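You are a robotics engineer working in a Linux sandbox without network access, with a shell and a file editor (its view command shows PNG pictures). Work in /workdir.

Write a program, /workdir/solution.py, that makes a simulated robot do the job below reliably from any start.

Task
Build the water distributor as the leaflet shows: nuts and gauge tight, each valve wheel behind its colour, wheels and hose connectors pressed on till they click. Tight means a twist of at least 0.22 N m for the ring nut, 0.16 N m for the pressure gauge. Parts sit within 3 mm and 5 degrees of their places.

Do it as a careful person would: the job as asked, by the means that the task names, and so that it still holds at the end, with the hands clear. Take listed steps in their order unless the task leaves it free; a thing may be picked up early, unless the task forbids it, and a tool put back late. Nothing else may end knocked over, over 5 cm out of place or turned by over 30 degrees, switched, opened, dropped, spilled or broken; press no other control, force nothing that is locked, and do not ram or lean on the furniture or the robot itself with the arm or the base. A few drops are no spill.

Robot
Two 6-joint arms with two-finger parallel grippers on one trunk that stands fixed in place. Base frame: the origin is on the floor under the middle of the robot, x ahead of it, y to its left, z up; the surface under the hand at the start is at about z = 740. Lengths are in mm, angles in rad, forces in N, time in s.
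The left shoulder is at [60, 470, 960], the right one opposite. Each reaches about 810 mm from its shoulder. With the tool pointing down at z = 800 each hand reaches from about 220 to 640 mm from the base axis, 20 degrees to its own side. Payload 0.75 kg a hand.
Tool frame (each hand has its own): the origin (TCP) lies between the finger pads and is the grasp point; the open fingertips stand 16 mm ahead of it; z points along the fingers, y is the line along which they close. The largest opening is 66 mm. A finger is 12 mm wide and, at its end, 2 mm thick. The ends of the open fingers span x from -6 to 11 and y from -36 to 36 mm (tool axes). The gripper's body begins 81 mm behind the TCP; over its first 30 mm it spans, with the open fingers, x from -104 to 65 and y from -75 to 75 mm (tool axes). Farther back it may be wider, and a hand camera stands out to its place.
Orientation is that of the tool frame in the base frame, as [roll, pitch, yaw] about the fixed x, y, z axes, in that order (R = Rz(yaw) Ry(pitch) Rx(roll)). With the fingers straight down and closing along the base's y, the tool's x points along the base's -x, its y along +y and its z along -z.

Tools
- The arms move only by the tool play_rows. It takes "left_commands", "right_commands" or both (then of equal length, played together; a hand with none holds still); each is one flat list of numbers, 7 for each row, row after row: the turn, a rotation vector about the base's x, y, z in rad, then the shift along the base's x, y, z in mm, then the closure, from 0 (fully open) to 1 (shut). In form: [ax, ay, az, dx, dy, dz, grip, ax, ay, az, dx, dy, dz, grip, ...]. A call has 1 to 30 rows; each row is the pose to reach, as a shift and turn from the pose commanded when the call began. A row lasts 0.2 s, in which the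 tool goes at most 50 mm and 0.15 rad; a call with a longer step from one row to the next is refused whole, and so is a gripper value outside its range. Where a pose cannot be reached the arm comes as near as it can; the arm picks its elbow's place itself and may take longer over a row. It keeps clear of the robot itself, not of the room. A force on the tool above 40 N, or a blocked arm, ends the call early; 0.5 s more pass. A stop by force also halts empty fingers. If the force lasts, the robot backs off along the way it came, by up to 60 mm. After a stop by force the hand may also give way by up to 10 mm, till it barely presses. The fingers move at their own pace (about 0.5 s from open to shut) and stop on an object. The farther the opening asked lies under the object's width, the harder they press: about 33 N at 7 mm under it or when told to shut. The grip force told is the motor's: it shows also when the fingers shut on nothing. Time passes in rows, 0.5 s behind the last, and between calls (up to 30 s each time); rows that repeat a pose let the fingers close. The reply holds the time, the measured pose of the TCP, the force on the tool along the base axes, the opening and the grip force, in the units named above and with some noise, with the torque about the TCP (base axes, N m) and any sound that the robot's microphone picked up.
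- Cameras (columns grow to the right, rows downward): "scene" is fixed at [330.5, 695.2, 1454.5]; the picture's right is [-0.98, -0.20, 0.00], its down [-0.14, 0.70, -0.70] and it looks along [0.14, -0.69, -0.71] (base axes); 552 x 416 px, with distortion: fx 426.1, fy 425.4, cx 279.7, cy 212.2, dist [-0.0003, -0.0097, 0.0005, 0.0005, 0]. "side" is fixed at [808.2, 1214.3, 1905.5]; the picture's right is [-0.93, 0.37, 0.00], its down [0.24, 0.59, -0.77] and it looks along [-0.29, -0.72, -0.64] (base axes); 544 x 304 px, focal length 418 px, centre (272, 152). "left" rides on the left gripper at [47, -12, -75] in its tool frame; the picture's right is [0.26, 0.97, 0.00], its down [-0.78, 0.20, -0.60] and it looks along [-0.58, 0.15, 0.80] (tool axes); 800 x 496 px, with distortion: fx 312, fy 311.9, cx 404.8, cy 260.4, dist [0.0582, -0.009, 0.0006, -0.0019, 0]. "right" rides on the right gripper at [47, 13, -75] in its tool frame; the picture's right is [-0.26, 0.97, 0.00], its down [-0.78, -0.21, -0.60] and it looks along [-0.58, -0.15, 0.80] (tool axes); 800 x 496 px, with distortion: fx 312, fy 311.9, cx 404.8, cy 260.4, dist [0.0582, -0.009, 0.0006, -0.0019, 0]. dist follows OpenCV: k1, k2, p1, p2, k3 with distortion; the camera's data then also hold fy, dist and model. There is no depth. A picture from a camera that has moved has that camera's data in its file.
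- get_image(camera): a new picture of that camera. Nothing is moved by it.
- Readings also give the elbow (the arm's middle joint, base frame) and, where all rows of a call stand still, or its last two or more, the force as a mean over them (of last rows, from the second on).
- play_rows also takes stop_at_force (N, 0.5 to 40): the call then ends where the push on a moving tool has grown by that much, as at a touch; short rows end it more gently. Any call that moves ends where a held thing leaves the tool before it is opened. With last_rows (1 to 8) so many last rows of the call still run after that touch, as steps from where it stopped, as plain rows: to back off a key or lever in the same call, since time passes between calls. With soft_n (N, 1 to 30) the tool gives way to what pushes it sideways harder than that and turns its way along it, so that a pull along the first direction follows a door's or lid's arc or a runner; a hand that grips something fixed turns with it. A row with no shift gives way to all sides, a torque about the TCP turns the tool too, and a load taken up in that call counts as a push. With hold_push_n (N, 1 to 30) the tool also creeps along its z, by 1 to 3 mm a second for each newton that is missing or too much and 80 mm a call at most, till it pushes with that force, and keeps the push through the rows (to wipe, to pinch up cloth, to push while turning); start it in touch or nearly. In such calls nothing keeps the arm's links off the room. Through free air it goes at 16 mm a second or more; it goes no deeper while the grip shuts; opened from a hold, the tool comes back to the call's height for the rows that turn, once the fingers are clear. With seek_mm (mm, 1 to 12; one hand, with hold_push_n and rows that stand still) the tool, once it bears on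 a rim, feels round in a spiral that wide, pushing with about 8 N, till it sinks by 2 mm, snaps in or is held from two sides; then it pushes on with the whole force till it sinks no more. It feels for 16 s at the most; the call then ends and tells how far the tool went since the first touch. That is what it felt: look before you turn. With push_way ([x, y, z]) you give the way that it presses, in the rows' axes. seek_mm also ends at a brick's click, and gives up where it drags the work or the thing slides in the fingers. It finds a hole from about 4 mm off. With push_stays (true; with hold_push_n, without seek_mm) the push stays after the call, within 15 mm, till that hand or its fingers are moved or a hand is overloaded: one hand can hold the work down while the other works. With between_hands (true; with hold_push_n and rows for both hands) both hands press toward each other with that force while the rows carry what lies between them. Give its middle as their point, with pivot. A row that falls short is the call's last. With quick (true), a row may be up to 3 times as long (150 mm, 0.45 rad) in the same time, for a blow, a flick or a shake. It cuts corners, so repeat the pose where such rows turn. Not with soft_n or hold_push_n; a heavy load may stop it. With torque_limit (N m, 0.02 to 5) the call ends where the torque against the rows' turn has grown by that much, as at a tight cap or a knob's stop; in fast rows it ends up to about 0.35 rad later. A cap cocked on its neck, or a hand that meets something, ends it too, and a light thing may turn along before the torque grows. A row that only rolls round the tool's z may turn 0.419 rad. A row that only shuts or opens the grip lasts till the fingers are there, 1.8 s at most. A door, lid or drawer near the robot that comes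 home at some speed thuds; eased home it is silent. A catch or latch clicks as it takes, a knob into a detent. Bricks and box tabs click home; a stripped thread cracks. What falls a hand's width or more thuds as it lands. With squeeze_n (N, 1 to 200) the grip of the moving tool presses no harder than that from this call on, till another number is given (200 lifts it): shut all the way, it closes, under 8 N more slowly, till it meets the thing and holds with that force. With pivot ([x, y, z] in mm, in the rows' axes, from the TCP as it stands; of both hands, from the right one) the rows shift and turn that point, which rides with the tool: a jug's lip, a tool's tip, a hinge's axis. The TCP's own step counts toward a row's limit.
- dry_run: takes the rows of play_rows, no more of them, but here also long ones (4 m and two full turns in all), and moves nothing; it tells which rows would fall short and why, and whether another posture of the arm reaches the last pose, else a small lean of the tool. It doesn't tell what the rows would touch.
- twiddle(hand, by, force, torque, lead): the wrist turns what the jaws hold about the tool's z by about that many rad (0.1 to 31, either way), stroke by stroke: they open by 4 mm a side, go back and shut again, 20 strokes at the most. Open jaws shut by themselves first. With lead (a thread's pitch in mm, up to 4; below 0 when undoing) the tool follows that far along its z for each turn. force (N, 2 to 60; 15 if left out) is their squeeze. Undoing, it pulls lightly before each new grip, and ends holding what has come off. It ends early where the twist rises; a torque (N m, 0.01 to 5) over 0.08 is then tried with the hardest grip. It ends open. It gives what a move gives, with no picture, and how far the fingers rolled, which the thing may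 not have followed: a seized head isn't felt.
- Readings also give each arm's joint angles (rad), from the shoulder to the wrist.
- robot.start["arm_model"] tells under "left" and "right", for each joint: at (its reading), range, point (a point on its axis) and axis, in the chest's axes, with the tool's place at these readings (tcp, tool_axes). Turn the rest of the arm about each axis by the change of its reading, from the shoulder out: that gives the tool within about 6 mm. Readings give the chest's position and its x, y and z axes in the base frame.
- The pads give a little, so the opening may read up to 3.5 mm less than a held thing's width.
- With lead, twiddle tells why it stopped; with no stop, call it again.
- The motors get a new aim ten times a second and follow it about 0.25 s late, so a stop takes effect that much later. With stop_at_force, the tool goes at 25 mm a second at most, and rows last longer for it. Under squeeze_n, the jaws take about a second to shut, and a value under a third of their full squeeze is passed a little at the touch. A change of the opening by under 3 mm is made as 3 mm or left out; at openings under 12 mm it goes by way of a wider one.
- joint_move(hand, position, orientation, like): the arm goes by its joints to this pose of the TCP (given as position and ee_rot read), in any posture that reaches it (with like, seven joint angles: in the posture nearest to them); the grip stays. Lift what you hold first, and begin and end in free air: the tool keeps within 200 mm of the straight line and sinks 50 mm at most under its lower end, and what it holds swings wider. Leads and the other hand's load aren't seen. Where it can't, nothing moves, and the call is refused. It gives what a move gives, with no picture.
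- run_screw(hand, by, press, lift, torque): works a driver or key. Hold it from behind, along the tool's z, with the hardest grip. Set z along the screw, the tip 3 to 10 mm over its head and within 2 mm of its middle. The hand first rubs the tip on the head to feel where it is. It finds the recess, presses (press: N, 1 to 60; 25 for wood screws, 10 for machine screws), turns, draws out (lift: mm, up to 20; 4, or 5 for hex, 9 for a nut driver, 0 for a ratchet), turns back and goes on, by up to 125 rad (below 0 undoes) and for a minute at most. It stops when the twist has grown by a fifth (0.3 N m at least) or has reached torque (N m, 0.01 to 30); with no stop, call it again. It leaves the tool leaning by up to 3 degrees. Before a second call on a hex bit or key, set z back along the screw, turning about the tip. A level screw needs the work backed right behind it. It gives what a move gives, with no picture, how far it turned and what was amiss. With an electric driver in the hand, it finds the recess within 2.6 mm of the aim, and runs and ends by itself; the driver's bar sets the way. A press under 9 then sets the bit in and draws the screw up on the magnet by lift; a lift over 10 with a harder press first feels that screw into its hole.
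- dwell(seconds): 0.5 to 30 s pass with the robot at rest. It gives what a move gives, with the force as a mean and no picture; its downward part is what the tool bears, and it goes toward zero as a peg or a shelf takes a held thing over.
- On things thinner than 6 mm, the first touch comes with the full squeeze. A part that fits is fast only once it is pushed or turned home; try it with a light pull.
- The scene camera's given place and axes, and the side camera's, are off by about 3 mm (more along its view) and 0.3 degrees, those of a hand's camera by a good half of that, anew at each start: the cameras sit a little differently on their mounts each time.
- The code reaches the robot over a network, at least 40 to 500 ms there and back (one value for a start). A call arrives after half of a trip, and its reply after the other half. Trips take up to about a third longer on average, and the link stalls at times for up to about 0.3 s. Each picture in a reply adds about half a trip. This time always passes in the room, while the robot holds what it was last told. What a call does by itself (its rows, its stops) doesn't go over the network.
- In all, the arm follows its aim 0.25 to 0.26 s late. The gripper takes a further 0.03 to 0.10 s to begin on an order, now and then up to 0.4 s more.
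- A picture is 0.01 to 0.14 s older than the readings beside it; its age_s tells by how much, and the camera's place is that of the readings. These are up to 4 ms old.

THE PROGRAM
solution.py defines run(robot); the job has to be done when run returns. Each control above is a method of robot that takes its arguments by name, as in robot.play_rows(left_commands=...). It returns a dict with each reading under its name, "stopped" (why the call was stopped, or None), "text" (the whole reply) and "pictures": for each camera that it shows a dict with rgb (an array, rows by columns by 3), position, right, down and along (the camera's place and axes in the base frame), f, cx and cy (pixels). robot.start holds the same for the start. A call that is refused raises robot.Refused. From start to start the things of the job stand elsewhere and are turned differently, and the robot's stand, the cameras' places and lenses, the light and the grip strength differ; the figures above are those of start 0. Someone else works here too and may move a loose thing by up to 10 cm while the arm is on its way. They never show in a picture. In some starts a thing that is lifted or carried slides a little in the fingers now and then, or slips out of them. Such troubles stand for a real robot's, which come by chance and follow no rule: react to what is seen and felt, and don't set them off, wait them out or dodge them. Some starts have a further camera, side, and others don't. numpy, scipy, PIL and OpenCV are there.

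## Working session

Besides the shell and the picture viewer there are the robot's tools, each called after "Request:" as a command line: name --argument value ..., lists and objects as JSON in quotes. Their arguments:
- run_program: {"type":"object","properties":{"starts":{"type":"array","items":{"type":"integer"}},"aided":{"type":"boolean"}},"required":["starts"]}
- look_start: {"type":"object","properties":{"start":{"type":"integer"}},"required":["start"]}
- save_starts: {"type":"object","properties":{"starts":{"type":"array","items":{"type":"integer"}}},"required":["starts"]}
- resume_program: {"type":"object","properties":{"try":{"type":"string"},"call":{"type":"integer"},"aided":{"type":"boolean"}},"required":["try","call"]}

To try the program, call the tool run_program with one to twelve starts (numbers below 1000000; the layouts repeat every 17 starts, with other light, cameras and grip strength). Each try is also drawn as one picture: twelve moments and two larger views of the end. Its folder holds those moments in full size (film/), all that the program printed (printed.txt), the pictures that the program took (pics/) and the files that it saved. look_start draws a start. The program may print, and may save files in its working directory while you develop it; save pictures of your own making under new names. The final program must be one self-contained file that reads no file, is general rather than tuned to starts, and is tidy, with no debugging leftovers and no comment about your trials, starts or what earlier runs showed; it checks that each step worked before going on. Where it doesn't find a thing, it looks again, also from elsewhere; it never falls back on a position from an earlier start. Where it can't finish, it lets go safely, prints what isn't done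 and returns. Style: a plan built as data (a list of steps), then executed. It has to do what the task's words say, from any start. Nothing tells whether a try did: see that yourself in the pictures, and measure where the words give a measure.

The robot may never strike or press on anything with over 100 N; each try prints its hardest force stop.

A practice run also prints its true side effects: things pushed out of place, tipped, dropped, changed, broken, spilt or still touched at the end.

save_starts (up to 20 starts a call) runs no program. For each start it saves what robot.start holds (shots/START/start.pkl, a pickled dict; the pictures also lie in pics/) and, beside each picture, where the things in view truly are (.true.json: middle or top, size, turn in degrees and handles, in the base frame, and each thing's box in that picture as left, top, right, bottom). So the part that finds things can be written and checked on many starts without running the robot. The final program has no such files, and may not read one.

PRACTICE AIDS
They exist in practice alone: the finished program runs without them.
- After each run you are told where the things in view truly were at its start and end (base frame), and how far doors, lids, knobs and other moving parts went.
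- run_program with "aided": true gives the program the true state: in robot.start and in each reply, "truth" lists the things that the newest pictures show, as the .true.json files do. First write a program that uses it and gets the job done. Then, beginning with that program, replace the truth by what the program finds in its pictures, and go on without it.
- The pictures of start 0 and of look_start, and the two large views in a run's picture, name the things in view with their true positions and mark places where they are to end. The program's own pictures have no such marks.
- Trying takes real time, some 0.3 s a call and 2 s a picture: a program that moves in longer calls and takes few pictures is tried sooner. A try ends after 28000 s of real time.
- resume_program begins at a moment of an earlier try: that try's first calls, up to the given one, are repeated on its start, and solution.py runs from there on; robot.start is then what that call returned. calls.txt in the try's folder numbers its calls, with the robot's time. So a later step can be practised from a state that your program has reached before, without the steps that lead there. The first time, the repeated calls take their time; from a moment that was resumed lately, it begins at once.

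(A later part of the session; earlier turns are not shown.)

```bash
cd /workdir && cat src/45_route.py src/50_bench.py
```

```text
# ---------------------------------------------------------------- ways to grip and to pass a part on

PAD = np.array([2.6, 0.0, 9.0])
TIP = box((-3, 8), (0,), (16,))
LEANS = np.arange(-60.0, 61, 4)
HEADINGS = np.arange(0.0, 360, 15)
HOVER = 50.0
GAP = 14.0
HOP = 2.5
NO_WAY = 60.0
GRIPS = {"insert": (27, 13), "nut": (10.5, 35), "gauge": (21, 41), "connector": (19, 31),
         **{f"{name} wheel": (10.5, 33) for name in COLOURS}}
STANCE = np.dtype([("arm", int), ("point", float, 3), ("heading", float), ("lean", float), ("slant", float),
                   ("sweep", float), ("rest", int), ("cost", float), ("total", float)])


def grip_point(part):
    return part.at(GRIPS[part.kind][0] * Z)


def grip_pose(point, heading, lean):
    """The tool's pose with its pads at a point, or just so much higher that its tips clear the table."""
    R = tool(heading, lean)
    p = point - R @ PAD
    p[..., 2] = np.maximum(p[..., 2], TABLE + 2 - (R[..., 2, :] @ TIP.T).min(-1))
    return p, R


def stances(arms, point, width, relief, headings=HEADINGS):
    """For each arm, heading and lean: what it costs to have the fingers around a point."""
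    found = np.zeros((len(arms), len(headings), len(LEANS)), STANCE)
    found["point"], found["heading"], found["lean"], found["cost"] = point, headings[:, None], LEANS, np.inf
    found["slant"], found["rest"] = LEANS, -1
    p, R = grip_pose(point, headings[:, None], LEANS)
    for k, arm in enumerate(arms):
        strain = np.maximum(arm.strain(p, R), arm.strain(p + HOVER * Z, R))
        ok = strain < 0.93
        room = relief.clearance(p[ok], R[ok], hand_points(width, width + GAP))
        found["arm"][k] = k
        found["cost"][k][ok] = np.where(room > 3, 2 * strain[ok] ** 2 + (7 / np.maximum(room, 3)) ** 2, np.inf)
    found["cost"] += (LEANS / 55) ** 2
    return found


def usable(found):
    found = found[np.isfinite(found["cost"])]
    found["total"] = found["cost"]
    return found


def grasps(arms, part, relief):
    """The ways to take a part where it rests. Their slant is the tool's lean against the part's own axis."""
    tilt, foot = angle(part.axis, Z), np.degrees(np.arctan2(-part.axis[1], -part.axis[0]))
    lying = 20 < tilt < 160
    found = stances(arms, grip_point(part), GRIPS[part.kind][1], relief, foot + np.array([0, 180]) if lying else HEADINGS)
    found["slant"] -= np.array([[tilt], [-tilt]]) if lying else 180 * round(tilt / 180)
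    return usable(found)


def rests(arms, kind, spots, tilt, relief, first=0):
    """The ways to set a part down at these spots, or to take it from there. Those that share a resting pose share a number."""
    found = [np.zeros(0, STANCE)]
    for number, spot in enumerate(spots):
        ways = stances(arms, np.r_[spot[:2], grip_point(resting(kind, spot, tilt))[2]], GRIPS[kind][1], relief)
        ways["cost"] += 10 / max(relief.open_at(spot) - 20, 1)
        for sign in (1, -1) if tilt else (1,):
            ways["slant"] = LEANS - sign * tilt
            ways["rest"] = first + 360 * number + (HEADINGS[:, None] + 90 - 90 * sign) % 360 * bool(tilt)
            found.append(usable(ways))
    return np.concatenate(found)


def strokes(arms, point, width, relief):
    """The ways to turn a part clockwise, each with the sweep that suits it."""
    found = stances(arms, point, width, relief, np.arange(360.0, 0, -5))
    single = found["cost"].copy()
    total = single.copy()
    found["cost"] = np.inf
    for n in range(1, 29):
        total += np.roll(single, -n, 1)
        cost = total / (n + 1) + 160 / (5 * n)
        better = (cost < found["cost"]) & (n >= 6)
        found["cost"][better], found["sweep"][better] = cost[better], 5 * n
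    return usable(found)


def onward(places, arm, slant):
    """What each place costs from here on, for a part that this arm holds at this slant. The table takes it a little askew."""
    off = np.abs((places["slant"] - slant + 180) % 360 - 180)
    fits = off <= np.where(places["rest"] < 0, 2.6, 8.6)
    return np.where((places["arm"] == arm) & (fits | (places["rest"] >= 0)), places["total"] + off ** 2 / 32 + NO_WAY * ~fits, np.inf)


def worth(ways, places):
    """What each way to take a part costs, with the best of the places that it leads to."""
    keys, index = np.unique(np.c_[ways["arm"], ways["slant"]], axis=0, return_inverse=True)
    return ways["cost"] + np.array([onward(places, *key).min(initial=np.inf) for key in keys])[index.ravel()]


def relays(ends, stops):
    """The ends and the stops on the table, each with the cost of the best way from there to an end."""
    stops["total"] = np.inf
    for _ in range(3):
        best = np.full(stops["rest"].max(initial=0) + 1, np.inf)
        np.minimum.at(best, stops["rest"], worth(stops, np.r_[ends, stops]))
        stops["total"] = stops["cost"] + HOP + best[stops["rest"]]
    return np.r_[ends, stops]
# ---------------------------------------------------------------- looking and travelling

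PARK = (270, 420, 960, 0, 0)
SURVEY = [(240, 260, 930, -10, 15), (490, 200, 950, -30, 35), (470, 160, 960, -50, 35), (480, 410, 910, -100, -20),
          (460, 430, 950, -110, -10), (480, 330, 960, -60, -10), (490, 20, 940, -90, 30), (390, 60, 980, -140, -25),
          (360, 220, 960, -80, -35), (340, 210, 960, -120, -40), (290, 290, 1000, -100, -35), (440, -20, 980, -10, 30),
          (430, 60, 920, 40, -15), (440, 260, 960, 10, -25), (490, 380, 890, 90, -40)]
STOCK = {"insert": 4, "nut": 4, "gauge": 1, "connector": 4, **{f"{name} wheel": 1 for name in COLOURS}}


def station(arm, x, y, z, heading, lean):
    """A pose that is given for the left arm, mirrored for the right one."""
    side = np.sign(arm.shoulder[1])
    return np.array([x, side * y, z]), tool(side * heading, lean)


class Bench:
    """The two arms and what is known of the table."""

    def __init__(self, robot):
        state = dict(robot.start)
        self.arms = [Arm(robot, side, state) for side in ("left", "right")]
        self.base, self.leaflet, self.rack = None, None, None
        self.loose, self.seated = [], {}
        self.top = np.zeros(GRID.shape[:2], np.uint8)
        self.free = self.top > 0
        self.surveys = 0

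    def things(self, *without):
        everything = [self.base, self.leaflet, self.rack, *self.seated.values(), *self.loose]
        return [thing for thing in everything if thing and thing not in without]

    def look(self, arm):
        return View(arm, arm.call("get_image", camera=arm.side)["pictures"][arm.side])

    def travel(self, arm, p, R, alone=True):
        """Go through free air by the joints, no higher than the things on the way call for."""
        for other in self.arms:
            if alone and other is not arm:
                self.park(other)
        arm.parked, arm.trim = False, np.zeros(6)
        relief = Relief(self.things(arm.hold and arm.hold.part))
        points = np.vstack([hand_points(round(arm.width))] + ([arm.hold.points()] if arm.hold else []))
        start, goal, here = arm.motors(), arm.angles(p, R), arm.pose()[0]
        ways = []
        for lift in np.arange(0, 0.5, 0.04)[:, None] * [0, -1, 0, 0, 0, 0]:
            way = arm.arc(start + lift, goal + lift, goal) if lift.any() else arm.arc(goal)
            places, axes = (np.array(part) for part in zip(arm.pose(), *way))
            aside = np.minimum(*(np.linalg.norm((places - end)[:, :2], axis=1) for end in (here, p)))
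            room = relief.clearance(places - np.minimum(aside / 3, 12)[:, None] * Z, axes, points)
            ways.append(((room - np.minimum(min(room[0], room[-1]) - 3 + aside / 3, 12)).min(), way))
            if ways[-1][0] >= 0:
                break
        lack, way = max(ways, key=lambda w: w[0])
        if lack < -7:
            raise Trouble("there is no free way for the hand")
        arm.hang()
        reply = arm.follow(way, rest=2)
        if norm(arm.pose()[0] - p) > 20:
            raise Trouble(f"the hand did not arrive ({reply['stopped']})")

    def park(self, arm):
        if not arm.parked:
            self.travel(arm, *station(arm, *PARK), alone=False)
            arm.parked = True

    def survey(self):
        """Pictures of the whole table with both hands, from other places each time."""
        shift = self.surveys and np.r_[20 * np.cos(2.4 * self.surveys) - 10, 45 * np.sin(2.4 * self.surveys), 0, 0, 0]
        self.surveys += 1
        views = []
        for arm, order in zip(self.arms, (1, -1)):
            arm.fingers(OPENING)
            for place in SURVEY[::order]:
                pose = station(arm, *np.add(place, shift))
                if arm.strain(*pose) < 1:
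                    self.travel(arm, *pose)
                    views.append(self.look(arm))
        return views

    def set_up(self):
        """Calibrate the arms on the scene, find the things, and take the table as the level."""
        views = []
        for _ in range(3):
            views = views[-15:] + self.survey()
            points = calibrate(self.arms, views)
            if points is None:
                continue
            for arm in self.arms:
                arm.tint = table_tint([view for view in views if view.arm is arm])
            self.leaflet = find_leaflet(points, views)
            self.base = self.leaflet and find_distributor(views, [self.leaflet])
            if self.base:
                break
        else:
            raise Trouble("the distributor and the leaflet were not found")
        parts = find_parts(views, self.things(), rise=3)[0]
        self.level(np.array([self.base.p] + [part.p for part in parts if part.axis[2] > 0.99 and part.notes["edges"] > 0.8]), views)
        self.take_stock(views)

    def level(self, feet, views):
        """Tilt and shift the frame so that these points, and the things that stand there, are level at the table's height."""
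        middle, weight = feet.mean(0), np.ones(len(feet))
        A = np.c_[feet[:, :2] - middle[:2], weight]
        for _ in range(5):
            slope = np.linalg.solve(A.T * weight @ A + np.diag([2e3, 2e3, 0]), A.T * weight @ feet[:, 2])
            weight = 1 / (1 + ((A @ slope - feet[:, 2]) / 0.7) ** 2)
        tilt = align([-slope[0], -slope[1], 1], Z)
        shift = np.r_[middle[:2], TABLE] - tilt @ np.r_[middle[:2], slope[2]]
        for arm in self.arms:
            arm.stand = shift, tilt
        for view in views:
            view.locate()
        for thing in self.things():
            thing.p, thing.R = tilt @ thing.p + shift, tilt @ thing.R

    def move_base(self, p, R):
        """Note a new pose of the distributor, with all that sits on it."""
        spin, origin = R @ self.base.R.T, self.base.p
        for thing in [self.base, *self.seated.values()]:
            thing.p, thing.R = p + spin @ (thing.p - origin), spin @ thing.R

    def refit_base(self, views, shift=2.0):
        """Follow small shifts of the distributor. Tells whether the views show it there."""
        R = align(self.base.axis, Z) @ self.base.R
        trial = Thing("distributor", np.r_[self.base.p[:2], TABLE], R, self.base.solids)
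        edges = fit(trial, views, self.things(self.base), [shift, shift, 0.05, 0.01, 0.01, shift / 4], R, (3 * shift, 2.5))
        if edges > 0.6:
            self.move_base(trial.p, trial.R)
        return edges > 0.6

    def take_stock(self, views):
        """Find all things anew in the views of a survey."""
        self.loose, self.rack = [], None
        if not self.refit_base(views[::2]):
            base = find_distributor(views, [self.leaflet])
            if not base:
                raise Trouble("the distributor is not seen")
            self.move_base(base.p, base.R)
        for step, part in list(self.seated.items()):
            others = self.things(part)
            if not part.done and Patch(best_views(views, part.middle, others, 4), part.middle, 30, others).weigh(part)[0] < 0:
                del self.seated[step]
        self.rack = find_rack(views, self.things())
        found, self.free = find_parts(views, self.things())
        for part in sorted(found, key=lambda part: -part.notes["edges"]):
            known = sum(thing.kind == part.kind for thing in self.things())
            if part.notes["edges"] > (0.8 if known >= STOCK[part.kind] else 0.6):
                self.loose.append(part)
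        sure = [thing.p for thing in self.loose if thing.notes["edges"] > 0.8] + [self.base.at(x * X) for x in (-170, 170)]
        cells = np.round((np.array(sure) - GRID[0, 0])[:, 1::-1] / STEP).astype(np.int32)
        cv2.fillConvexPoly(self.top, cv2.convexHull(np.vstack([cells, np.argwhere(self.top)[:, ::-1].astype(np.int32)])), 1)

    def spots(self, relief, count=12):
        """Free places on the table that the arms reach well; first those that both reach."""
        points = GRID[self.free & (self.top > 0)]
        reach = np.sort([np.linalg.norm((points - arm.shoulder)[:, :2], axis=1) for arm in self.arms], 0)
        room = relief.open_at(points)
        rating = np.minimum(room, 60) - np.maximum(reach[1] - 560, 0) / 5
        rating[(room < 30) | (reach[0] > 630)] = -np.inf
        chosen = []
        while len(chosen) < count and np.isfinite(rating.max(initial=-np.inf)):
            chosen.append(points[rating.argmax()])
            rating[np.linalg.norm(points - chosen[-1], axis=1) < 45 + 6 * len(chosen)] = -np.inf
        return chosen
```

```bash
cd /workdir && cat src/60_hands.py src/65_drag.py; cat dev/tracing.py; cat dev/o.sh
```

```text
# ---------------------------------------------------------------- taking, carrying and setting down


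class Hold:
    """A part between the pads, which centre and square it: its place and axes in the tool's frame."""

    def __init__(self, arm, part):
        self.arm, self.part = arm, part
        self.note(*arm.pose())
        pinch = self.pinch * [1, 0, 1]
        self.R = align(self.R[:, 2], self.R[:, 2] * [1, 0, 1]) @ self.R
        self.p += pinch - self.pinch

    def note(self, p, R):
        self.p, self.R = R.T @ (self.part.p - p), R.T @ self.part.R

    def where(self):
        p, R = self.arm.pose()
        self.part.p, self.part.R = p + R @ self.p, R @ self.R
        return self.part.p

    @property
    def pinch(self):
        return self.p + GRIPS[self.part.kind][0] * self.R[:, 2]

    @property
    def slant(self):
        return float(np.degrees(np.arctan2(-self.R[0, 2], -self.R[2, 2])))

    @property
    def lost(self):
        return self.arm.width < GRIPS[self.part.kind][1] / 3

    def points(self):
        solid, around = self.part.solids[0], rad(np.arange(0, 360, 45))[:, None]
        return np.stack(np.broadcast_arrays(solid.r * np.cos(around), solid.r * np.sin(around), solid.z), -1).reshape(-1, 3) @ self.R.T + self.p

    def upright(self, origin, heading):
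        """The tool's pose that holds the part upright with its foot at a point."""
        R = tool(heading, self.slant)
        R = align(R @ self.R[:, 2], Z) @ R
        return origin - R @ self.p, R


class Hands(Bench):
    """Moves parts about."""

    def hover(self, way, alone=True):
        """Bring the open hand over the place of a grip, and look."""
        arm = self.arms[way["arm"]]
        p, R = grip_pose(way["point"], way["heading"], way["lean"])
        if arm.width < OPENING - 3:
            arm.fingers(OPENING)
        self.travel(arm, p + (HOVER - max(way["lean"], 0) / 4) * Z, R, alone)
        return arm, self.look(arm)

    def descend(self, arm, p, R, within=1.0):
        height = arm.pose()[0][2] - p[2]
        arm.follow([(p + share * height * Z, R) for share in (1, 0.9, 0.7, 0.45, 0.25, 0.12, 0.05, 0.02, 0)])
        if norm(arm.pose()[0] - p) < 7:
            arm.settle(p, R, within)
        if norm(arm.pose()[0] - p) > 4:
            raise Trouble("the hand met something on its way down")

    def rise(self, arm, height=HOVER - 5):
        p, R = arm.pose()
        arm.hang()
        arm.follow([(p + share * height * Z, R) for share in (0.05, 0.15, 0.35, 0.6, 0.85, 1)])

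    def pinch(self, arm, width):
        arm.fingers(0)
        if abs(arm.width - width) > 3:
            arm.fingers(width + GAP)
            raise Trouble("the fingers did not shut on what they should")

    def let_go(self, arm):
        """Take the load off the fingers, then open them."""
        arm.play([arm.pose()])
        arm.fingers(arm.width + GAP)
        arm.hang()
        arm.hold = None

    def pick(self, part, way):
        arm, view = self.hover(way)
        others, width = self.things(part), GRIPS[part.kind][1]
        if refit(part, [view], others, rise=0.1) < 0.55 or Patch([view], part.middle, 30, others).weigh(part)[1] < 0.6:
            raise Trouble(f"the {part.kind} is not where it was")
        heading = way["heading"]
        if abs(part.axis[2]) < 0.9:
            heading += (np.degrees(np.arctan2(part.axis[1], part.axis[0])) - heading + 90) % 180 - 90
        arm.fingers(width + GAP)
        self.descend(arm, *grip_pose(grip_point(part), heading, way["lean"]))
        self.pinch(arm, width)
        arm.hold = Hold(arm, part)
        self.rise(arm)
        return arm

    def measure(self, arm):
        """See how the part sits in the fingers now."""
        hold, view = arm.hold, self.look(arm)
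        hold.where()
        if hold.lost:
            raise Trouble(f"the {hold.part.kind} slipped out")
        middle, axis = hold.part.middle, hold.part.axis
        edges = fit(hold.part, [view], self.things(hold.part), [2.5, 0.5, 2.5, 0.5, 6, 0.5], view.tool, (6, 3, 2))
        if norm(hold.part.middle - middle) > 1.5 or angle(hold.part.axis, axis) > 3.5:
            hold.note(view.p, view.tool)
        hold.where()
        if edges < 0.5:
            raise Trouble(f"the {hold.part.kind} is not seen in the fingers")
        return view

    def carry(self, arm, places):
        """Take the held part to the best of these places. On the table it is set down; over a seat it stays in the hand."""
        hold = arm.hold
        for _ in range(3):
            slant = hold.slant
            cost = onward(places, self.arms.index(arm), slant)
            if not np.isfinite(cost.min(initial=np.inf)):
                raise Trouble(f"the {hold.part.kind} sits askew in the fingers")
            place = places[cost.argmin()]
            R = tool(place["heading"], slant if place["rest"] < 0 else place["lean"])
            self.travel(arm, place["point"] + (HOVER - 5) * Z - R @ hold.pinch, R)
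            view = self.measure(arm)
            if abs(hold.slant - slant) < 5:
                break
        if place["rest"] >= 0:
            self.set_down(arm, place["point"], R)
        elif not self.refit_base([view]):
            raise Trouble("the distributor is not where it was")
        return place

    def set_down(self, arm, point, R):
        hold, part = arm.hold, arm.hold.part
        lowest = (np.r_[hold.points(), TIP + Z] @ R[2]).min()
        self.descend(arm, np.r_[(point - R @ hold.pinch)[:2], TABLE + 0.3 - lowest], R, within=1.5)
        hold.where()
        self.let_go(arm)
        tilt = min(TILTS[part.kind], key=lambda tilt: abs(tilt - angle(part.axis, Z)))
        rest = resting(part.kind, np.r_[(part.middle if tilt else part.p)[:2], TABLE], tilt, np.degrees(np.arctan2(part.axis[1], part.axis[0])))
        part.p, part.R = rest.p, rest.R
        self.rise(arm)

    def choose(self, parts, places):
        """The cheapest part to take to these places: its cost, the part, and the grip."""
        best = np.inf, None, None
        for part in parts:
            ways = grasps(self.arms, part, Relief(self.things(part)))
            cost = worth(ways, places) if len(ways) else [np.inf]
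            if min(cost) < best[0]:
                best = min(cost), part, ways[np.argmin(cost)]
        return best

    def fetch(self, kind, ends):
        """Bring a part of some kind over a seat, by way of the table where no one grip serves. Returns the arm and its stance."""
        parts, relief = [part for part in self.loose if part.kind == kind], Relief(self.things())
        if not parts or not len(ends):
            raise Trouble(f"the seat of the {kind} is out of reach" if parts else f"no {kind} is seen")
        places, stops = ends, np.zeros(0, STANCE)
        cost, part, way = self.choose(parts, places)
        for hops, tilt in enumerate(TILTS[kind][:2], 1):
            if cost > ends["cost"].min() + 1 + hops * (HOP + 3):
                stops = np.r_[stops, rests(self.arms, kind, self.spots(relief), tilt, relief, stops["rest"].max(initial=0) + 1)]
                places = relays(ends, stops)
                cost, part, way = self.choose(parts, places)
        for _ in range(6):
            if cost > NO_WAY:
                break
            arm = self.pick(part, way)
            place = self.carry(arm, places)
            if place["rest"] < 0:
                return arm, place
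            cost, part, way = self.choose([part], places)
        raise Trouble(f"no grip takes the {kind} to its seat")

    def rest_places(self, kind, relief):
        """The ways to set a part down on a free place, standing rather than lying."""
        places = np.concatenate([rests(self.arms, kind, self.spots(relief), tilt, relief) for tilt in TILTS[kind][:2]])
        places["total"] += 3 * (places["slant"] != places["lean"])
        return places
# ---------------------------------------------------------------- drawing the distributor within reach

EASY_REACH = 650.0
FULL_REACH = 670.0
OUTLINE = np.stack(np.broadcast_arrays(*np.meshgrid(np.linspace(-179, 177, 41), np.linspace(-62, 62, 14)), 0), -1).reshape(-1, 3)


class Mover(Hands):
    """Moves the distributor, where the hands could not turn its nuts."""

    def farthest(self, p, R):
        """How far the worst thread would be from the nearer shoulder."""
        threads = p + np.array(SOCKETS + [STUD]) @ R.T
        return np.min([np.linalg.norm((threads - arm.shoulder)[:, :2], axis=1) for arm in self.arms], 0).max()

    def better_place(self):
        """A pose for the distributor that is within reach and near, and the loose parts on the way there."""
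        base, fixed = self.base, Relief([thing for thing in (self.leaflet, self.rack) if thing])
        middles = np.array([part.middle for part in self.loose]).reshape(-1, 3) * [1, 1, 0] + (TABLE + 4) * Z
        choices = []
        for dx, dy, yaw in itertools.product(range(-90, 1, 6), range(-48, 49, 8), range(-9, 10, 3)):
            p, R = base.p + [dx, dy, 0], turn(rad(yaw) * Z) @ base.R
            if fixed.open_at(p + OUTLINE @ R.T).min() > 12:
                local = np.abs((middles - p) @ R)[:, :2] - [179, 62]
                blocked = np.linalg.norm(np.maximum(local, 0), axis=1) < 27
                cost = max(self.farthest(p, R) - EASY_REACH, 0) + np.hypot(dx, dy) / 4 + abs(yaw) / 2 + 5 * blocked.sum()
                choices.append((cost, p, R, list(itertools.compress(self.loose, blocked))))
        if not choices:
            raise Trouble("there is no room to draw the distributor near")
        return min(choices, key=lambda choice: choice[0])[1:]

    def shift_aside(self, part, keep_free):
        places = self.rest_places(part.kind, Relief(self.things() + [keep_free]))
        cost, part, way = self.choose([part], places)
        if cost > NO_WAY:
            raise Trouble("a part that is in the way cannot be moved")
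        self.carry(self.pick(part, way), places)

    def drag(self, p, R):
        """Hold the outer nipples, and draw them along in turn till the distributor has this pose."""
        holds = []
        for arm in self.arms:
            k = min((0, 3), key=lambda k: norm(self.base.at(NIPPLES[k]) - arm.shoulder))
            start, end = self.base.at(NIPPLES[k] - 9 * Z), p + R @ (NIPPLES[k] - 9 * Z)
            ways = stances([arm], start, 15, Relief(self.things(), start))
            ways["arm"] = self.arms.index(arm)
            ways["cost"] += 3 * arm.strain(*grip_pose(end, ways["heading"], ways["lean"])) ** 4
            ways["cost"] += 2 * np.abs(tool(ways["heading"])[..., 0] @ unit(end - start))
            way = ways.ravel()[ways["cost"].argmin()]
            if not np.isfinite(way["cost"]):
                raise Trouble("the distributor cannot be gripped")
            self.refit_base([self.hover(way, alone=not holds)[1]])
            start = self.base.at(NIPPLES[k] - 9 * Z)
            arm.fingers(15 + GAP)
            self.descend(arm, *grip_pose(start, way["heading"], way["lean"]))
            self.pinch(arm, 15)
            holds.append((arm, *arm.pose(), start, end - start, np.zeros(3)))
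        count = int(max(norm(hold[4]) for hold in holds) / 6) + 1
        for share in np.minimum(np.arange(1, count + 5) / count, 1):
            for arm, at, axes, _, shift, pull in holds:
                arm.play([(at + share * shift, axes)], force=pull)
                pull += 0.3 * (at + share * shift - arm.pose()[0]) * [1, 1, 0]
                pull *= min(1, 13 / max(norm(pull), 1))
            if min(arm.width for arm in self.arms) < 10:
                break
        before = np.array([hold[3] for hold in holds])
        after = before + [(arm.pose()[0] - at) * [1, 1, 0] for arm, at, *_ in holds]
        for arm in self.arms:
            arm.play([arm.pose()])
        for arm in self.arms:
            self.let_go(arm)
            self.rise(arm)
            arm.fingers(OPENING)
        spin = align(before[1] - before[0], after[1] - after[0])
        self.move_base(after.mean(0) + spin @ (self.base.p - before.mean(0)), spin @ self.base.R)
        if not self.refit_base([self.look(arm) for arm in self.arms], 3):
            raise Trouble("the distributor did not follow the hands")

    def bring_near(self):
        if self.farthest(self.base.p, self.base.R) > FULL_REACH:
            p, R, blocking = self.better_place()
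            if self.farthest(p, R) < self.farthest(self.base.p, self.base.R) - 8:
                for part in blocking:
                    self.shift_aside(part, Thing("distributor", p, R, self.base.solids))
                self.drag(p, R)
"""Logging, snapshots and resume for development runs."""
import sys; sys.path.insert(0,'/workdir/dev')
import lib
from lib import *
import traceback
OUT=None; CUR={}
def log(*a): print(*a,file=OUT)
def short(x):
    if isinstance(x,Arm): return x.side[0].upper()
    if isinstance(x,Step): return x.name
    if isinstance(x,Thing): return '%s%s t%.0f'%(x.kind,np.round(x.p,1),angle(x.axis,Z))
    if isinstance(x,np.void): return '<%s %s h%.0f l%.0f s%.0f sw%.0f r%d c%.1f/%.1f>'%('LR'[x['arm']],np.round(x['point']),x['heading'],x['lean'],x['slant'],x['sweep'],x['rest'],x['cost'],x['total'])
    if isinstance(x,np.ndarray): return str(np.round(x,1)) if x.shape==(3,) and x.dtype==float else '[%d]'%len(x)
    if isinstance(x,(tuple,list)): return '('+' '.join(short(y) for y in x[:4])+')'
    if isinstance(x,(float,np.floating)): return '%.2f'%x
    if isinstance(x,(int,str,bool,np.bool_,type(None))): return str(x)
    return type(x).__name__
def wrap(cls,name):
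    old=getattr(cls,name)
    def f(s,*a,**k):
        d=CUR.get('d',0); log(' '*d+'> '+name,*[short(x) for x in a]); CUR['d']=d+1
        if name=='put_on': CUR['step']=a[0]; snap(s,a[0].name)
        try: r=old(s,*a,**k)
        except Trouble as e: log(' '*d+'! '+name,e); raise
        finally: CUR['d']=d
        if r is not None and not isinstance(r,(View,Arm)): log(' '*d+'< '+name,short(r))
        if name=='measure': h=a[0].hold; log(' '*d+'  pinch',h.pinch,'slant %.1f'%h.slant,'y %.1f'%np.degrees(h.R[1,2]))
        if name=='take_stock': log('  stock',len(s.loose),' '.join(short(t) for t in s.things()))
        return r
    setattr(cls,name,f)
def snap(B,tag):
    rb=[a.robot for a in B.arms]; st=B.arms[0].state; pics=st.pop('pictures',None)
    for a in B.arms: a.robot=None
    with open('snaps.pkl','ab') as f: pickle.dump((st['clock'],tag,pickle.dumps(B),CUR.get('steps')and[s.name for s in CUR['steps']]),f)
    for a,r in zip(B.arms,rb): a.robot=r
    log('SNAP',tag,st['clock'],'cpu %.0f'%time.process_time())
def stream(path):
    with open(path,'rb') as f:
        while True:
            try: yield pickle.load(f)
            except EOFError: return
def restore(robot,run,clock=None):
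    t=robot.start['clock'] if clock is None else clock
    S=min(stream('/workdir/runs/%s/snaps.pkl'%run),key=lambda s:abs(s[0]-t)); B=pickle.loads(S[2]); log('resume',run,S[1],S[0],t)
    for a in B.arms: a.robot=robot; a.trim=getattr(a,'trim',np.zeros(6))
    for t in B.loose+list(B.seated.values()): t.solids=SHAPES[t.kind]
    if robot: B.arms[0].state.update(robot.start)
    return B
def install(robot):
    global OUT
    OUT=open('out.txt','w',buffering=1)
    if 'arm_model' in robot.start: pickle.dump(robot.start,open('start.pkl','wb'))
    for cls,names in ((Bench,'survey take_stock refit_base level'),(Hands,'pick measure carry set_down fetch'),(Builder,'engage push press_top inspect find_thread stroke put_on recover')):
        for n in names.split(): wrap(cls,n)
    for n in 'drag shift_aside'.split(): wrap(Mover,n)
    oldcall=Arm.call
    def call(a,name,**k):
        r=oldcall(a,name,**k); B=CUR.get('B'); st=CUR.get('step'); d=' '*CUR.get('d',0)
        if name=='get_image':
            pic={x:y for x,y in r['pictures'][a.side].items() if x!='rgb'}
            with open('views.pkl','ab') as f: pickle.dump(dict(cam=a.side,pic=pic,truth=r.get('truth'),read={x:y for x,y in a.state.items() if x not in('pictures','text','truth','arm_model')},
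                cal=(a.offsets,a.mount,a.stand,a.tint),things=[(t.kind,t.p,t.R) for t in B.things()] if B else None,hold=a.hold and (a.hold.part.kind,a.hold.p,a.hold.R)),f)
            CUR['n']=CUR.get('n',0)+1; log(d+'. pic',CUR['n']-1,a.side,extra(r) if 'heard' in r['text'] else '')
        else:
            p,R=a.pose(); w=p+R@(a.hold.p if a.hold else PAD)
            if st and B.base and norm((w-B.base.at(st.seat))[:2])<15: w='seat'+str(np.round(w-B.base.at(st.seat),1))
            else: w=np.round(w,1)
            n=len(k.get(a.side+'_commands',[]))//7
            log(d+'. %.0f %s%d'%(a.state['clock'],a.side[0].upper(),n),w,'h%.1f l%.1f'%(np.degrees(np.arctan2(-R[0,1],R[1,1])),np.degrees(np.arcsin(R[2,0]))*-1),'F',np.round(a.read('ft_force')),'T',a.read('ft_torque'),'w%.1f'%a.width,extra(r)[:160])
        return r
    Arm.call=call
    oldfit=lib.fit
    def fit_(th,views,*a,**k):
        p,ax=th.middle.copy(),th.R.copy(); s=oldfit(th,views,*a,**k); held=views and views[0].arm.hold and views[0].arm.hold.part is th; F=views[0].tool if held else np.eye(3)
        if len(views)==1: log(' '*CUR.get('d',0)+('  heldfit' if held else '  fit'),th.kind,'d',(th.middle-p)@F,np.degrees(turn_of(th.R@ax.T))@F,'e%.2f'%s)
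        return s
    lib.fit=fit_
    oldinit=Bench.__init__
    def init(s,robot): oldinit(s,robot); CUR['B']=s
    Bench.__init__=init

def finish(B,first=None,last=None,tries=2):
    """Run the plan on from a set-up or restored builder."""
    CUR['B']=B; steps=plan(B.base.notes['tags']); names={s.name:s for s in steps}
    B.seated={names[s.name]:p for s,p in B.seated.items()}
    try:
        for st in steps:
            if first and st.name!=first: continue
            first=None
            if not (st in B.seated and B.seated[st].done): B.achieve(st,B.arms[0].robot.Refused,tries)
            if st.name==last: break
    except Trouble as e: print('STOP',e)
    except Exception: log(traceback.format_exc()); print('CRASH',traceback.format_exc()[-300:])
    snap(B,'end')
    try:
        B.clear_hands()
        for a in B.arms: B.park(a)
    except Trouble as e: print('clear',e)
    print('done',sum(p.done for p in B.seated.values()),'cpu %.0f'%time.process_time())
#!/bin/bash
# o.sh RUN FROM-REGEX [N] : compact log
awk -v p="$2" '$0~p{f=1} f' /workdir/runs/$1*/out.txt | grep -v -e '> refit_base' -e '< refit_base True' -e '> measure' -e '< fetch' -e '^SNAP' | sed -E 's/ +/ /g; s/\[ /[/g; s/ \]/]/g; s/\. / /g; s/\.\]/]/g; s/-0 /0 /g; s/ T \[[^ ]+ [^ ]+ ([^ ]+)\]/ T\1/' | head -${3:-80} | cut -c1-170
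```

```bash
cd /workdir && cat src/35_find.py; dev/o.sh 035 'put_on insert 3' 80
```

```text
# ---------------------------------------------------------------- finding things

MISTAKEN = {TOP: [OTHER], BRASS: [WOOD, OTHER, YELLOW], GREEN: [BLACK], BLACK: [STEEL], WHITE: [TOP, STEEL], RED: [OTHER],
            YELLOW: [BRASS, WOOD], STEEL: [BLACK, WHITE], WOOD: [BRASS, TOP, OTHER, BLACK]}
ODDS = np.log([[0.8 if seen == real else 0.12 if seen in MISTAKEN.get(real, []) else 0.015 for seen in range(12)] for real in range(12)])
ODDS[WHITE, TOP] = ODDS[BRASS, WOOD] = ODDS[BLACK, STEEL] = np.log(0.4)
PLAUSIBLE = ODDS > -3
TILTS = {"insert": (0, 104), "nut": (0, 90, 180), "gauge": (0, 90, 180, 50), "connector": (0, 94, 180),
         **{f"{name} wheel": (0, 90, 180) for name in COLOURS}}
STEP = 4.0
GRID = np.stack(np.broadcast_arrays(*np.mgrid[190:880:STEP, -660:660:STEP], TABLE), -1)


def best_views(views, point, others, count):
    """The views that show a place best: near, unhidden and from different sides."""
    around = point + 12 * np.array([[0, 0, 0], X, -X, Y, -Y])
    rated = []
    for view in views:
        clear, far = view.shows(around), np.linalg.norm(around - view.C, axis=1)
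        if clear.sum() >= 3 and far[0] < 620:
            clear &= cast(others, view.C, unit(around - view.C))[0] > far - 20
            rated += [[clear.mean() ** 2 / far[0], view, unit(point - view.C)]] * int(clear.sum() >= 3)
    chosen = []
    while rated and len(chosen) < count:
        _, view, sight = rated.pop(int(np.argmax([r[0] for r in rated])))
        chosen.append(view)
        for r in rated:
            r[0] *= min(1.0, 0.3 + angle(sight, r[2]) / 50)
    return chosen


class Patch:
    """What some views show around a place, and what they would show with only the other things there."""

    def __init__(self, views, point, radius, others):
        disc = np.mgrid[-1:1:27j, -1:1:27j].reshape(2, -1).T
        disc = radius * disc[np.hypot(*disc.T) <= 1]
        self.sights = []
        for view in views:
            points = point + disc @ align(Z, view.C - point)[:, :2].T
            seen = view.stuff_at(points)
            rays, seen = unit(points - view.C)[seen != HIDDEN], seen[seen != HIDDEN]
            far, stuff, _ = cast(others, view.C, rays)
            self.sights.append((view.C, rays, seen, far, np.where(stuff == HIDDEN, ODDS[WHITE, seen], ODDS[stuff, seen])))

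    def weigh(self, thing):
        """How much better the views are explained with the thing, and on what share of it they agree with it."""
        gain, agree = 0.0, [np.zeros(1)]
        for origin, rays, seen, behind, odds in self.sights:
            far, stuff, index = cast([thing], origin, rays)
            met = (index == 0) & (far < behind)
            gain += (ODDS[stuff, seen] - odds)[met].sum()
            agree.append(PLAUSIBLE[stuff, seen][met])
        return gain / max(len(self.sights), 1), float(np.concatenate(agree).mean())

    def centre(self, thing):
        """Slide a thing to where it explains the views best."""
        for shift in (4 * X, 4 * Y, 3 * X, 3 * Y, 1.5 * X, 1.5 * Y):
            thing.p = max((thing.p + k * shift for k in (0, 1, -1)), key=lambda p: self.weigh(Thing(thing.kind, p, thing.R))[0])


def share_maps(views, height, judge):
    """For each place at a height over the table and each question: the share of the views that say yes, and how many can tell."""
    points = (GRID + height * Z).reshape(-1, 3)
    votes = np.zeros((2, 2, len(points)))
    for view in views:
        near = np.flatnonzero(np.linalg.norm(points - view.C, axis=1) < 600)
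        seen = view.stuff_at(points[near])
        near, seen = near[seen != HIDDEN], seen[seen != HIDDEN]
        for k, (says, can) in enumerate(judge(view, points[near], seen)):
            votes[k, 0, near] += says & can
            votes[k, 1, near] += can
    return [(yes / np.maximum(count, 1.5), count) for yes, count in votes.reshape(2, 2, *GRID.shape[:2])]


def odd_maps(views, known):
    """Where the views show something that is neither the table nor a known thing: with and without white, which may be glare."""
    def judge(view, points, seen):
        far, stuff, _ = cast(known, view.C, unit(points - view.C))
        odd, can = ~PLAUSIBLE[stuff, seen], (stuff != HIDDEN) & (far > np.linalg.norm(points - view.C, axis=1))
        return (odd, can), (odd & (seen != WHITE), can)
    return share_maps(views, 12, judge)


def find_by_section(thing, views, known, height, stuffs):
    """Place a big thing where its cross-section at a height matches the views best. Returns the share of its edges seen."""
    share = share_maps(views, height, lambda view, points, seen: [(np.isin(seen, stuffs), True)])[0][0].astype(np.float32)
    points = np.stack(np.broadcast_arrays(*np.mgrid[-52:53, -52:53] * STEP, height), -1)
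    section = np.float32(thing.distance(points.reshape(-1, 3)) < 0).reshape(points.shape[:2])
    section -= ndimage.gaussian_filter(section, 4)
    matches = []
    for yaw in range(0, 360, 2):
        kernel = cv2.warpAffine(section, cv2.getRotationMatrix2D((52, 52), yaw, 1), section.shape)
        _, score, _, (column, row) = cv2.minMaxLoc(cv2.filter2D(share, -1, kernel, borderType=cv2.BORDER_CONSTANT))
        matches.append((score, yaw, row, column))
    _, yaw, row, column = max(matches)
    thing.p, thing.R = GRID[row, column].copy(), turn(rad(yaw) * Z)
    near = {view: 0 for along in (-0.7, 0, 0.7) for view in best_views(views, thing.at([along * thing.solids[0].size, 0, height]), known, 3)}
    return fit(thing, list(near), known, [8, 8, 3, 0.4, 0.4, 2], thing.R, (8, 4, 2.5))


def find_distributor(views, known):
    """The distributor, with the colours of its tags; None if it is not seen."""
    thing = Thing("distributor", np.zeros(3), np.eye(3), distributor_shape([WHITE] * 4))
    if find_by_section(thing, views, known, 33, [GREEN, BRASS]) < 0.6:
        return None
    tags = np.array([[thing.at([u + du, -49 + dv, 8]) for du in (-14, 0, 14) for dv in (-4, 4)] for u in OUTLETS])
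    seen = np.concatenate([view.stuff_at(tags) for view in views], 1)
    order = max(itertools.permutations(COLOURS), key=lambda names: sum((row == COLOURS[n]).sum() for row, n in zip(seen, names)))
    thing.solids, thing.notes["tags"] = distributor_shape([COLOURS[name] for name in order]), order
    return thing


def find_rack(views, known):
    thing = Thing("rack", np.zeros(3), np.eye(3))
    return thing if find_by_section(thing, views, known, 14, [WOOD]) > 0.5 else None


def find_leaflet(points, views):
    """The leaning white board that carries most of the points seen; None if there is none."""
    points = points[(points[:, 2] > TABLE + 25) & (points[:, 0] > 450)]
    if len(points) < 30:
        return None
    a, b, c = points[np.random.default_rng(0).integers(len(points), size=(3, 300))]
    normals = unit(np.cross(b - a, c - a))
    on = (np.abs(dot(points - a[:, None], normals[:, None])) < 4) & (np.abs(np.abs(normals[:, 2:]) - 0.5) < 0.3)
    points = points[on[on.sum(1).argmax()]]
    if len(points) < 30:
        return None
    middle = points.mean(0)
    normal = np.linalg.svd(points - middle, full_matrices=False)[2][2]
    normal = normal * np.sign(normal[2])
    across = unit(np.cross(Z, normal))
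    R = np.stack([across, np.cross(normal, across), normal], 1)
    foot = middle + (TABLE - middle[2]) / R[2, 1] * R[:, 1]
    sheet = np.stack(np.broadcast_arrays(*np.mgrid[-360:360:4, 10:300:6], 0), -1) @ R.T + foot
    seen = np.array([view.stuff_at(sheet) for view in views])
    white = (seen == WHITE).sum((0, 2)) / np.maximum((seen != HIDDEN).sum((0, 2)), 1)
    centre = 4 * np.convolve(white, np.ones(106), "same").argmax() - 362
    return Thing("leaflet", foot + centre * across, R, [Block((-219, 219), (-4, 315), (-10, 2), HIDDEN, False)])


def resting(kind, point, tilt=0, heading=0):
    """A part that rests with its middle over a point, its top tilted toward a heading."""
    part = Thing(kind, np.zeros(3), turn(rad(heading) * Z) @ turn(rad(tilt) * Y))
    part.p = point - np.r_[part.middle[:2], part.lowest]
    return part


def refit(part, views, others, shift=5.0, rise=0.4):
    """Fit a part that rests on something. Returns the share of its edges that the views show."""
    lying = abs(part.axis[2]) < 0.9
    frame = turn(np.arctan2(part.axis[1], part.axis[0]) * Z)
    return fit(part, views, others, [shift, shift, rise + 0.6 * lying, 0.01, 0.01 + 2.5 * lying, 0.01 + 14 * lying], frame, (8, 4, 2.5))


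def identify(views, point, others, rise):
    """The part that best explains what the views show over a point; None if none does."""
    views = best_views(views, point + 14 * Z, others, 4)
    patch = Patch(views, point + 18 * Z, 42, others)
    kinds = sorted(TILTS, key=lambda kind: -patch.weigh(resting(kind, point))[0])[:2]
    guesses = [max(((patch.weigh(part)[0], part) for part in
                    (resting(kind, point, tilt, heading) for heading in range(0, 360, 30 if tilt % 180 else 360))), key=lambda g: g[0])
               for kind in kinds for tilt in TILTS[kind]]
    guesses.sort(key=lambda g: -g[0])
    found = []
    for gain, part in guesses[:4]:
        if gain > 0.65 * guesses[0][0] - 25 and len(views) >= 2:
            patch.centre(part)
            edges = refit(part, views, others, rise=rise)
            gain, agree = patch.weigh(part)
            part.notes.update(edges=edges, agree=agree)
            if edges > 0.5 and agree > min(0.7, 1.45 - edges) and gain > 15 and abs(part.lowest - point[2]) < 2.5 + rise:
                found.append((gain * edges * (1.1 if part.axis[2] > 0.9 else 1), part))
    return max(found, key=lambda f: f[0], default=(0, None))[1]


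def blobs(odd, count):
    """The middles of the spots that stand out of a map, the clearest first."""
    sharp = ndimage.gaussian_filter(odd, 1.6)
    peak = sharp - ndimage.gaussian_filter(odd, 9)
    seeds = np.argwhere((peak == ndimage.maximum_filter(peak, 7)) & (peak > 0.2) & (sharp > 0.3) & (count >= 2))
    for seed in sorted(map(tuple, seeds), key=lambda seed: -peak[seed])[:35]:
        point = GRID[seed]
        for _ in range(3):
            weight = np.maximum(odd - 0.6 * sharp[seed], 0) * (np.linalg.norm(GRID - point, axis=2) < 24)
            point = np.average(GRID.reshape(-1, 3), 0, weight.ravel() + 1e-12)
        yield point


def find_parts(views, known, rise=0.4):
    """All parts that the views show besides the known things, and the map of places seen to be free."""
    maps, parts, tried = odd_maps(views, known), [], [np.zeros(3)]
    for point in itertools.chain(*(blobs(*layer) for layer in maps)):
        if np.linalg.norm(tried - point, axis=1).min() > 3 and all(thing.distance(point[None] + 12 * Z)[0] > 6 for thing in known + parts):
            tried.append(point)
            floor = point + 99 * Z - cast(known[:1], point + 99 * Z, -Z[None])[0] * Z
            parts += filter(None, [identify(views, floor if floor[2] < TABLE + 9 else point, known + parts, rise)])
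    return parts, (ndimage.gaussian_filter(maps[1][0], 1.6) < 0.4) & (maps[1][1] >= 2)
> put_on insert 3
 > fetch insert [298]
 > pick insert[424.1 263.9 740] t0 <L [424 264 767] h30 l28 s28 sw0 r-1 c0.5/0.5>
  325 L21 [425.4 261.2 813.2] h29.9 l28.6 F [-1 1 2] T-0.03 w65.7 
  pic 8 left 
 fit insert d [0.23 0.28 -0] [0 0 0] e0.85
  328 L3 [425.5 260.9 812.8] h29.8 l28.5 F [-1 -1 0] T0.03 w26.7 
  331 L10 [426 263.7 768] h29.9 l28.2 F [0 0 3] T0.02 w26.7 
  332 L2 [425.2 264.4 767.8] h30.3 l28.1 F [2 -1 -0] T-0.06 w26.7 
  334 L3 [425.3 264.5 767.8] h30.2 l28.3 F [2 -3 5] T0.05 w12.7 
  336 L7 [420.3 265.6 781.2] h30.4 l27.6 F [0 0 -5] T0.01 w12.7 
 > carry L [298]
  342 L21 seat[2.6 0.5 47.2] h-44.8 l28.4 F [-5 7 1] T0.04 w12.7 
  pic 9 left 
 heldfit insert d [-2.85 0.32 0.32] [-0.18 -14.07 0.03] e0.76
 pinch [2.39 0.3 8.96] slant 14.2 y -0.2
  345 L8 seat[1.1 -1.8 46.4] h-45.2 l14.7 F [-7 8 -0] T0.03 w12.7 
  pic 10 left 
 heldfit insert d [-0.24 0.21 -0.62] [-0.15 0.01 0.04] e0.83
 pinch [2.39 0.3 8.96] slant 14.2 y -0.2
 fit distributor d [-0.42 -0.08 -0.01] [0 0 0.06] e0.83
 < carry <L [477 -16 806] h315 l16 s16 sw0 r-1 c1.9/1.9>
 > engage L insert 3 315.00
  348 L7 seat[0.9 -0.6 22.2] h-45.4 l14.4 F [-2 3 1] T-0.07 w12.7 
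  350 L7 seat[1.2 -0.7 23.6] h-45.1 l14.6 F [3 -2 3] T-0.05 w12.7 
  353 L7 seat[1.9 -2.3 14.4] h-45.2 l15.1 F [4 -4 5] T0.03 w12.7 
  355 L7 seat[1.1 -1.4 14.4] h-45.4 l15.0 F [3 -2 6] T-0.06 w12.7 
  357 L7 seat[1.2 -1.6 14.5] h-45.3 l15.3 F [3 -4 7] T0 w12.7 
  360 L7 seat[0.2 -0.6 14.5] h-45.3 l14.9 F [5 -7 8] T0.01 w12.7 
  362 L7 seat[-0.2 -0.2 14.7] h-45.3 l15.0 F [3 -4 6] T0 w12.7 
  364 L7 seat[-0.9 0.2 14.8] h-45.4 l15.0 F [0 0 5] T0.04 w12.7 
  367 L7 seat[0.7 0.9 15] h-45.4 l14.8 F [0 -2 4] T0.03 w12.7 
  369 L6 seat[-1.5 2 37.7] h-45.2 l14.0 F [0 -1 -4] T0 w12.7 
  pic 11 left 
 heldfit insert d [0.06 0.02 -1.16] [-0.37 1.02 0.1] e0.88
 pinch [2.39 0.3 8.96] slant 14.2 y -0.2
 fit distributor d [-0.21 0.29 -0.01] [0 0 0.15] e0.85
  372 L7 seat[1.2 -1 31.5] h-45.1 l15.0 F [0 1 0] T-0.04 w12.7 
  375 L7 seat[-1.8 1.9 17.6] h-45.0 l14.2 F [2 -1 -1] T0.02 w12.7 
  377 L7 seat[0 -0.5 14.9] h-45.0 l15.3 F [7 -8 3] T0 w12.7 
  379 L7 seat[-1.1 -0.2 14.9] h-45.0 l15.0 F [5 -5 3] T0.03 w12.7 
  382 L7 seat[-0.6 0 14.8] h-45.0 l15.2 F [6 -10 4] T-0.01 w12.7 
  384 L7 seat[-0.8 0 14.9] h-44.9 l15.3 F [7 -10 3] T0.03 w12.7 
  386 L7 seat[-0.8 0.3 15] h-45.0 l15.4 F [6 -10 3] T0.01 w12.7 
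  389 L7 seat[1.2 -0.6 19.6] h-44.9 l15.6 F [2 -3 2] T0 w12.7 
  391 L7 seat[-1 2.9 15.3] h-44.9 l14.9 F [-1 1 2] T-0.04 w12.7 
  393 L6 seat[2.3 -2.6 55.9] h-44.8 l15.8 F [2 -2 -2] T0.04 w12.7 
  pic 12 left 
 heldfit insert d [-0.12 0.22 0] [-0.17 -0.39 0.04] e0.77
 pinch [2.39 0.3 8.96] slant 14.2 y -0.2
 fit distributor d [0.26 -0.13 -0.01] [0 0 -0.23] e0.88
  396 L7 seat[2.1 -1.6 37.7] h-44.9 l15.7 F [2 -1 2] T-0.02 w12.7 
  399 L7 seat[-1.9 4.8 16.4] h-44.8 l14.2 F [6 -7 -1] T-0.03 w12.7 
  401 L7 seat[1.2 0.2 21] h-44.9 l15.5 F [0 -2 1] T0.02 w12.7 
  404 L7 seat[-0.9 1.7 15.2] h-44.8 l15.0 F [6 -8 2] T-0.01 w12.7 
  406 L7 seat[0.4 -1.6 22] h-45.1 l15.5 F [-4 4 1] T0 w12.7 
  408 L7 seat[-1.5 -1.6 15.2] h-45.1 l15.2 F [-1 2 2] T0.06 w12.7 
  411 L7 seat[0.9 1.3 15.1] h-45.3 l15.0 F [7 -10 3] T0.01 w12.7 
  413 L7 seat[-2 1.3 15.2] h-45.0 l15.2 F [7 -8 2] T-0.01 w12.7 
  416 L7 seat[1.4 -1.2 22.2] h-45.3 l15.2 F [-3 4 1] T0.04 w12.7 
  418 L6 seat[2.1 -2.2 54.5] h-45.1 l15.5 F [-1 1 -3] T-0.04 w12.7 
  pic 13 left 
 heldfit insert d [0.12 0.28 -0.46] [-0.17 -0.62 0.04] e0.85
 pinch [2.39 0.3 8.96] slant 14.2 y -0.2
 fit distributor d [0.01 0.19 -0.01] [0 0 -0.01] e0.89
 ! engage the insert does not go on
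! put_on the insert does not go on
> carry L [14702]
  427 L27 [382.3 379.5 788.7] h74.8 l16.6 F [0 -2 2] T0.04 w12.7 
  pic 14 left 
 heldfit insert d [-0.65 0.05 0.51] [-0.07 0.14 0.02] e0.70
 pinch [2.39 0.3 8.96] slant 14.2 y -0.2
 > set_down L [382 380 767] [3]
  431 L10 [383.3 380.6 741.7] h75.3 l16.2 F [-1 -1 9] T0.11 w12.7 
  432 L2 [383.9 380.5 741.8] h75.0 l16.3 F [1 -1 2] T-0.01 w12.7 
  434 L3 [383.8 380.1 741.7] h75.1 l16.2 F [1 -1 1] T0 w26.7 
  436 L7 [382.3 380.3 810.6] h75.3 l16.6 F [0 0 -4] T-0.01 w26.7 
< carry <L [382 380 767] h75 l16 s16 sw0 r3960 c0.5/0.5>
 441 L18 [268.9 419.2 952.1] h-0.1 l-0.5 F [4 -2 1] T0.06 w26.7 
```

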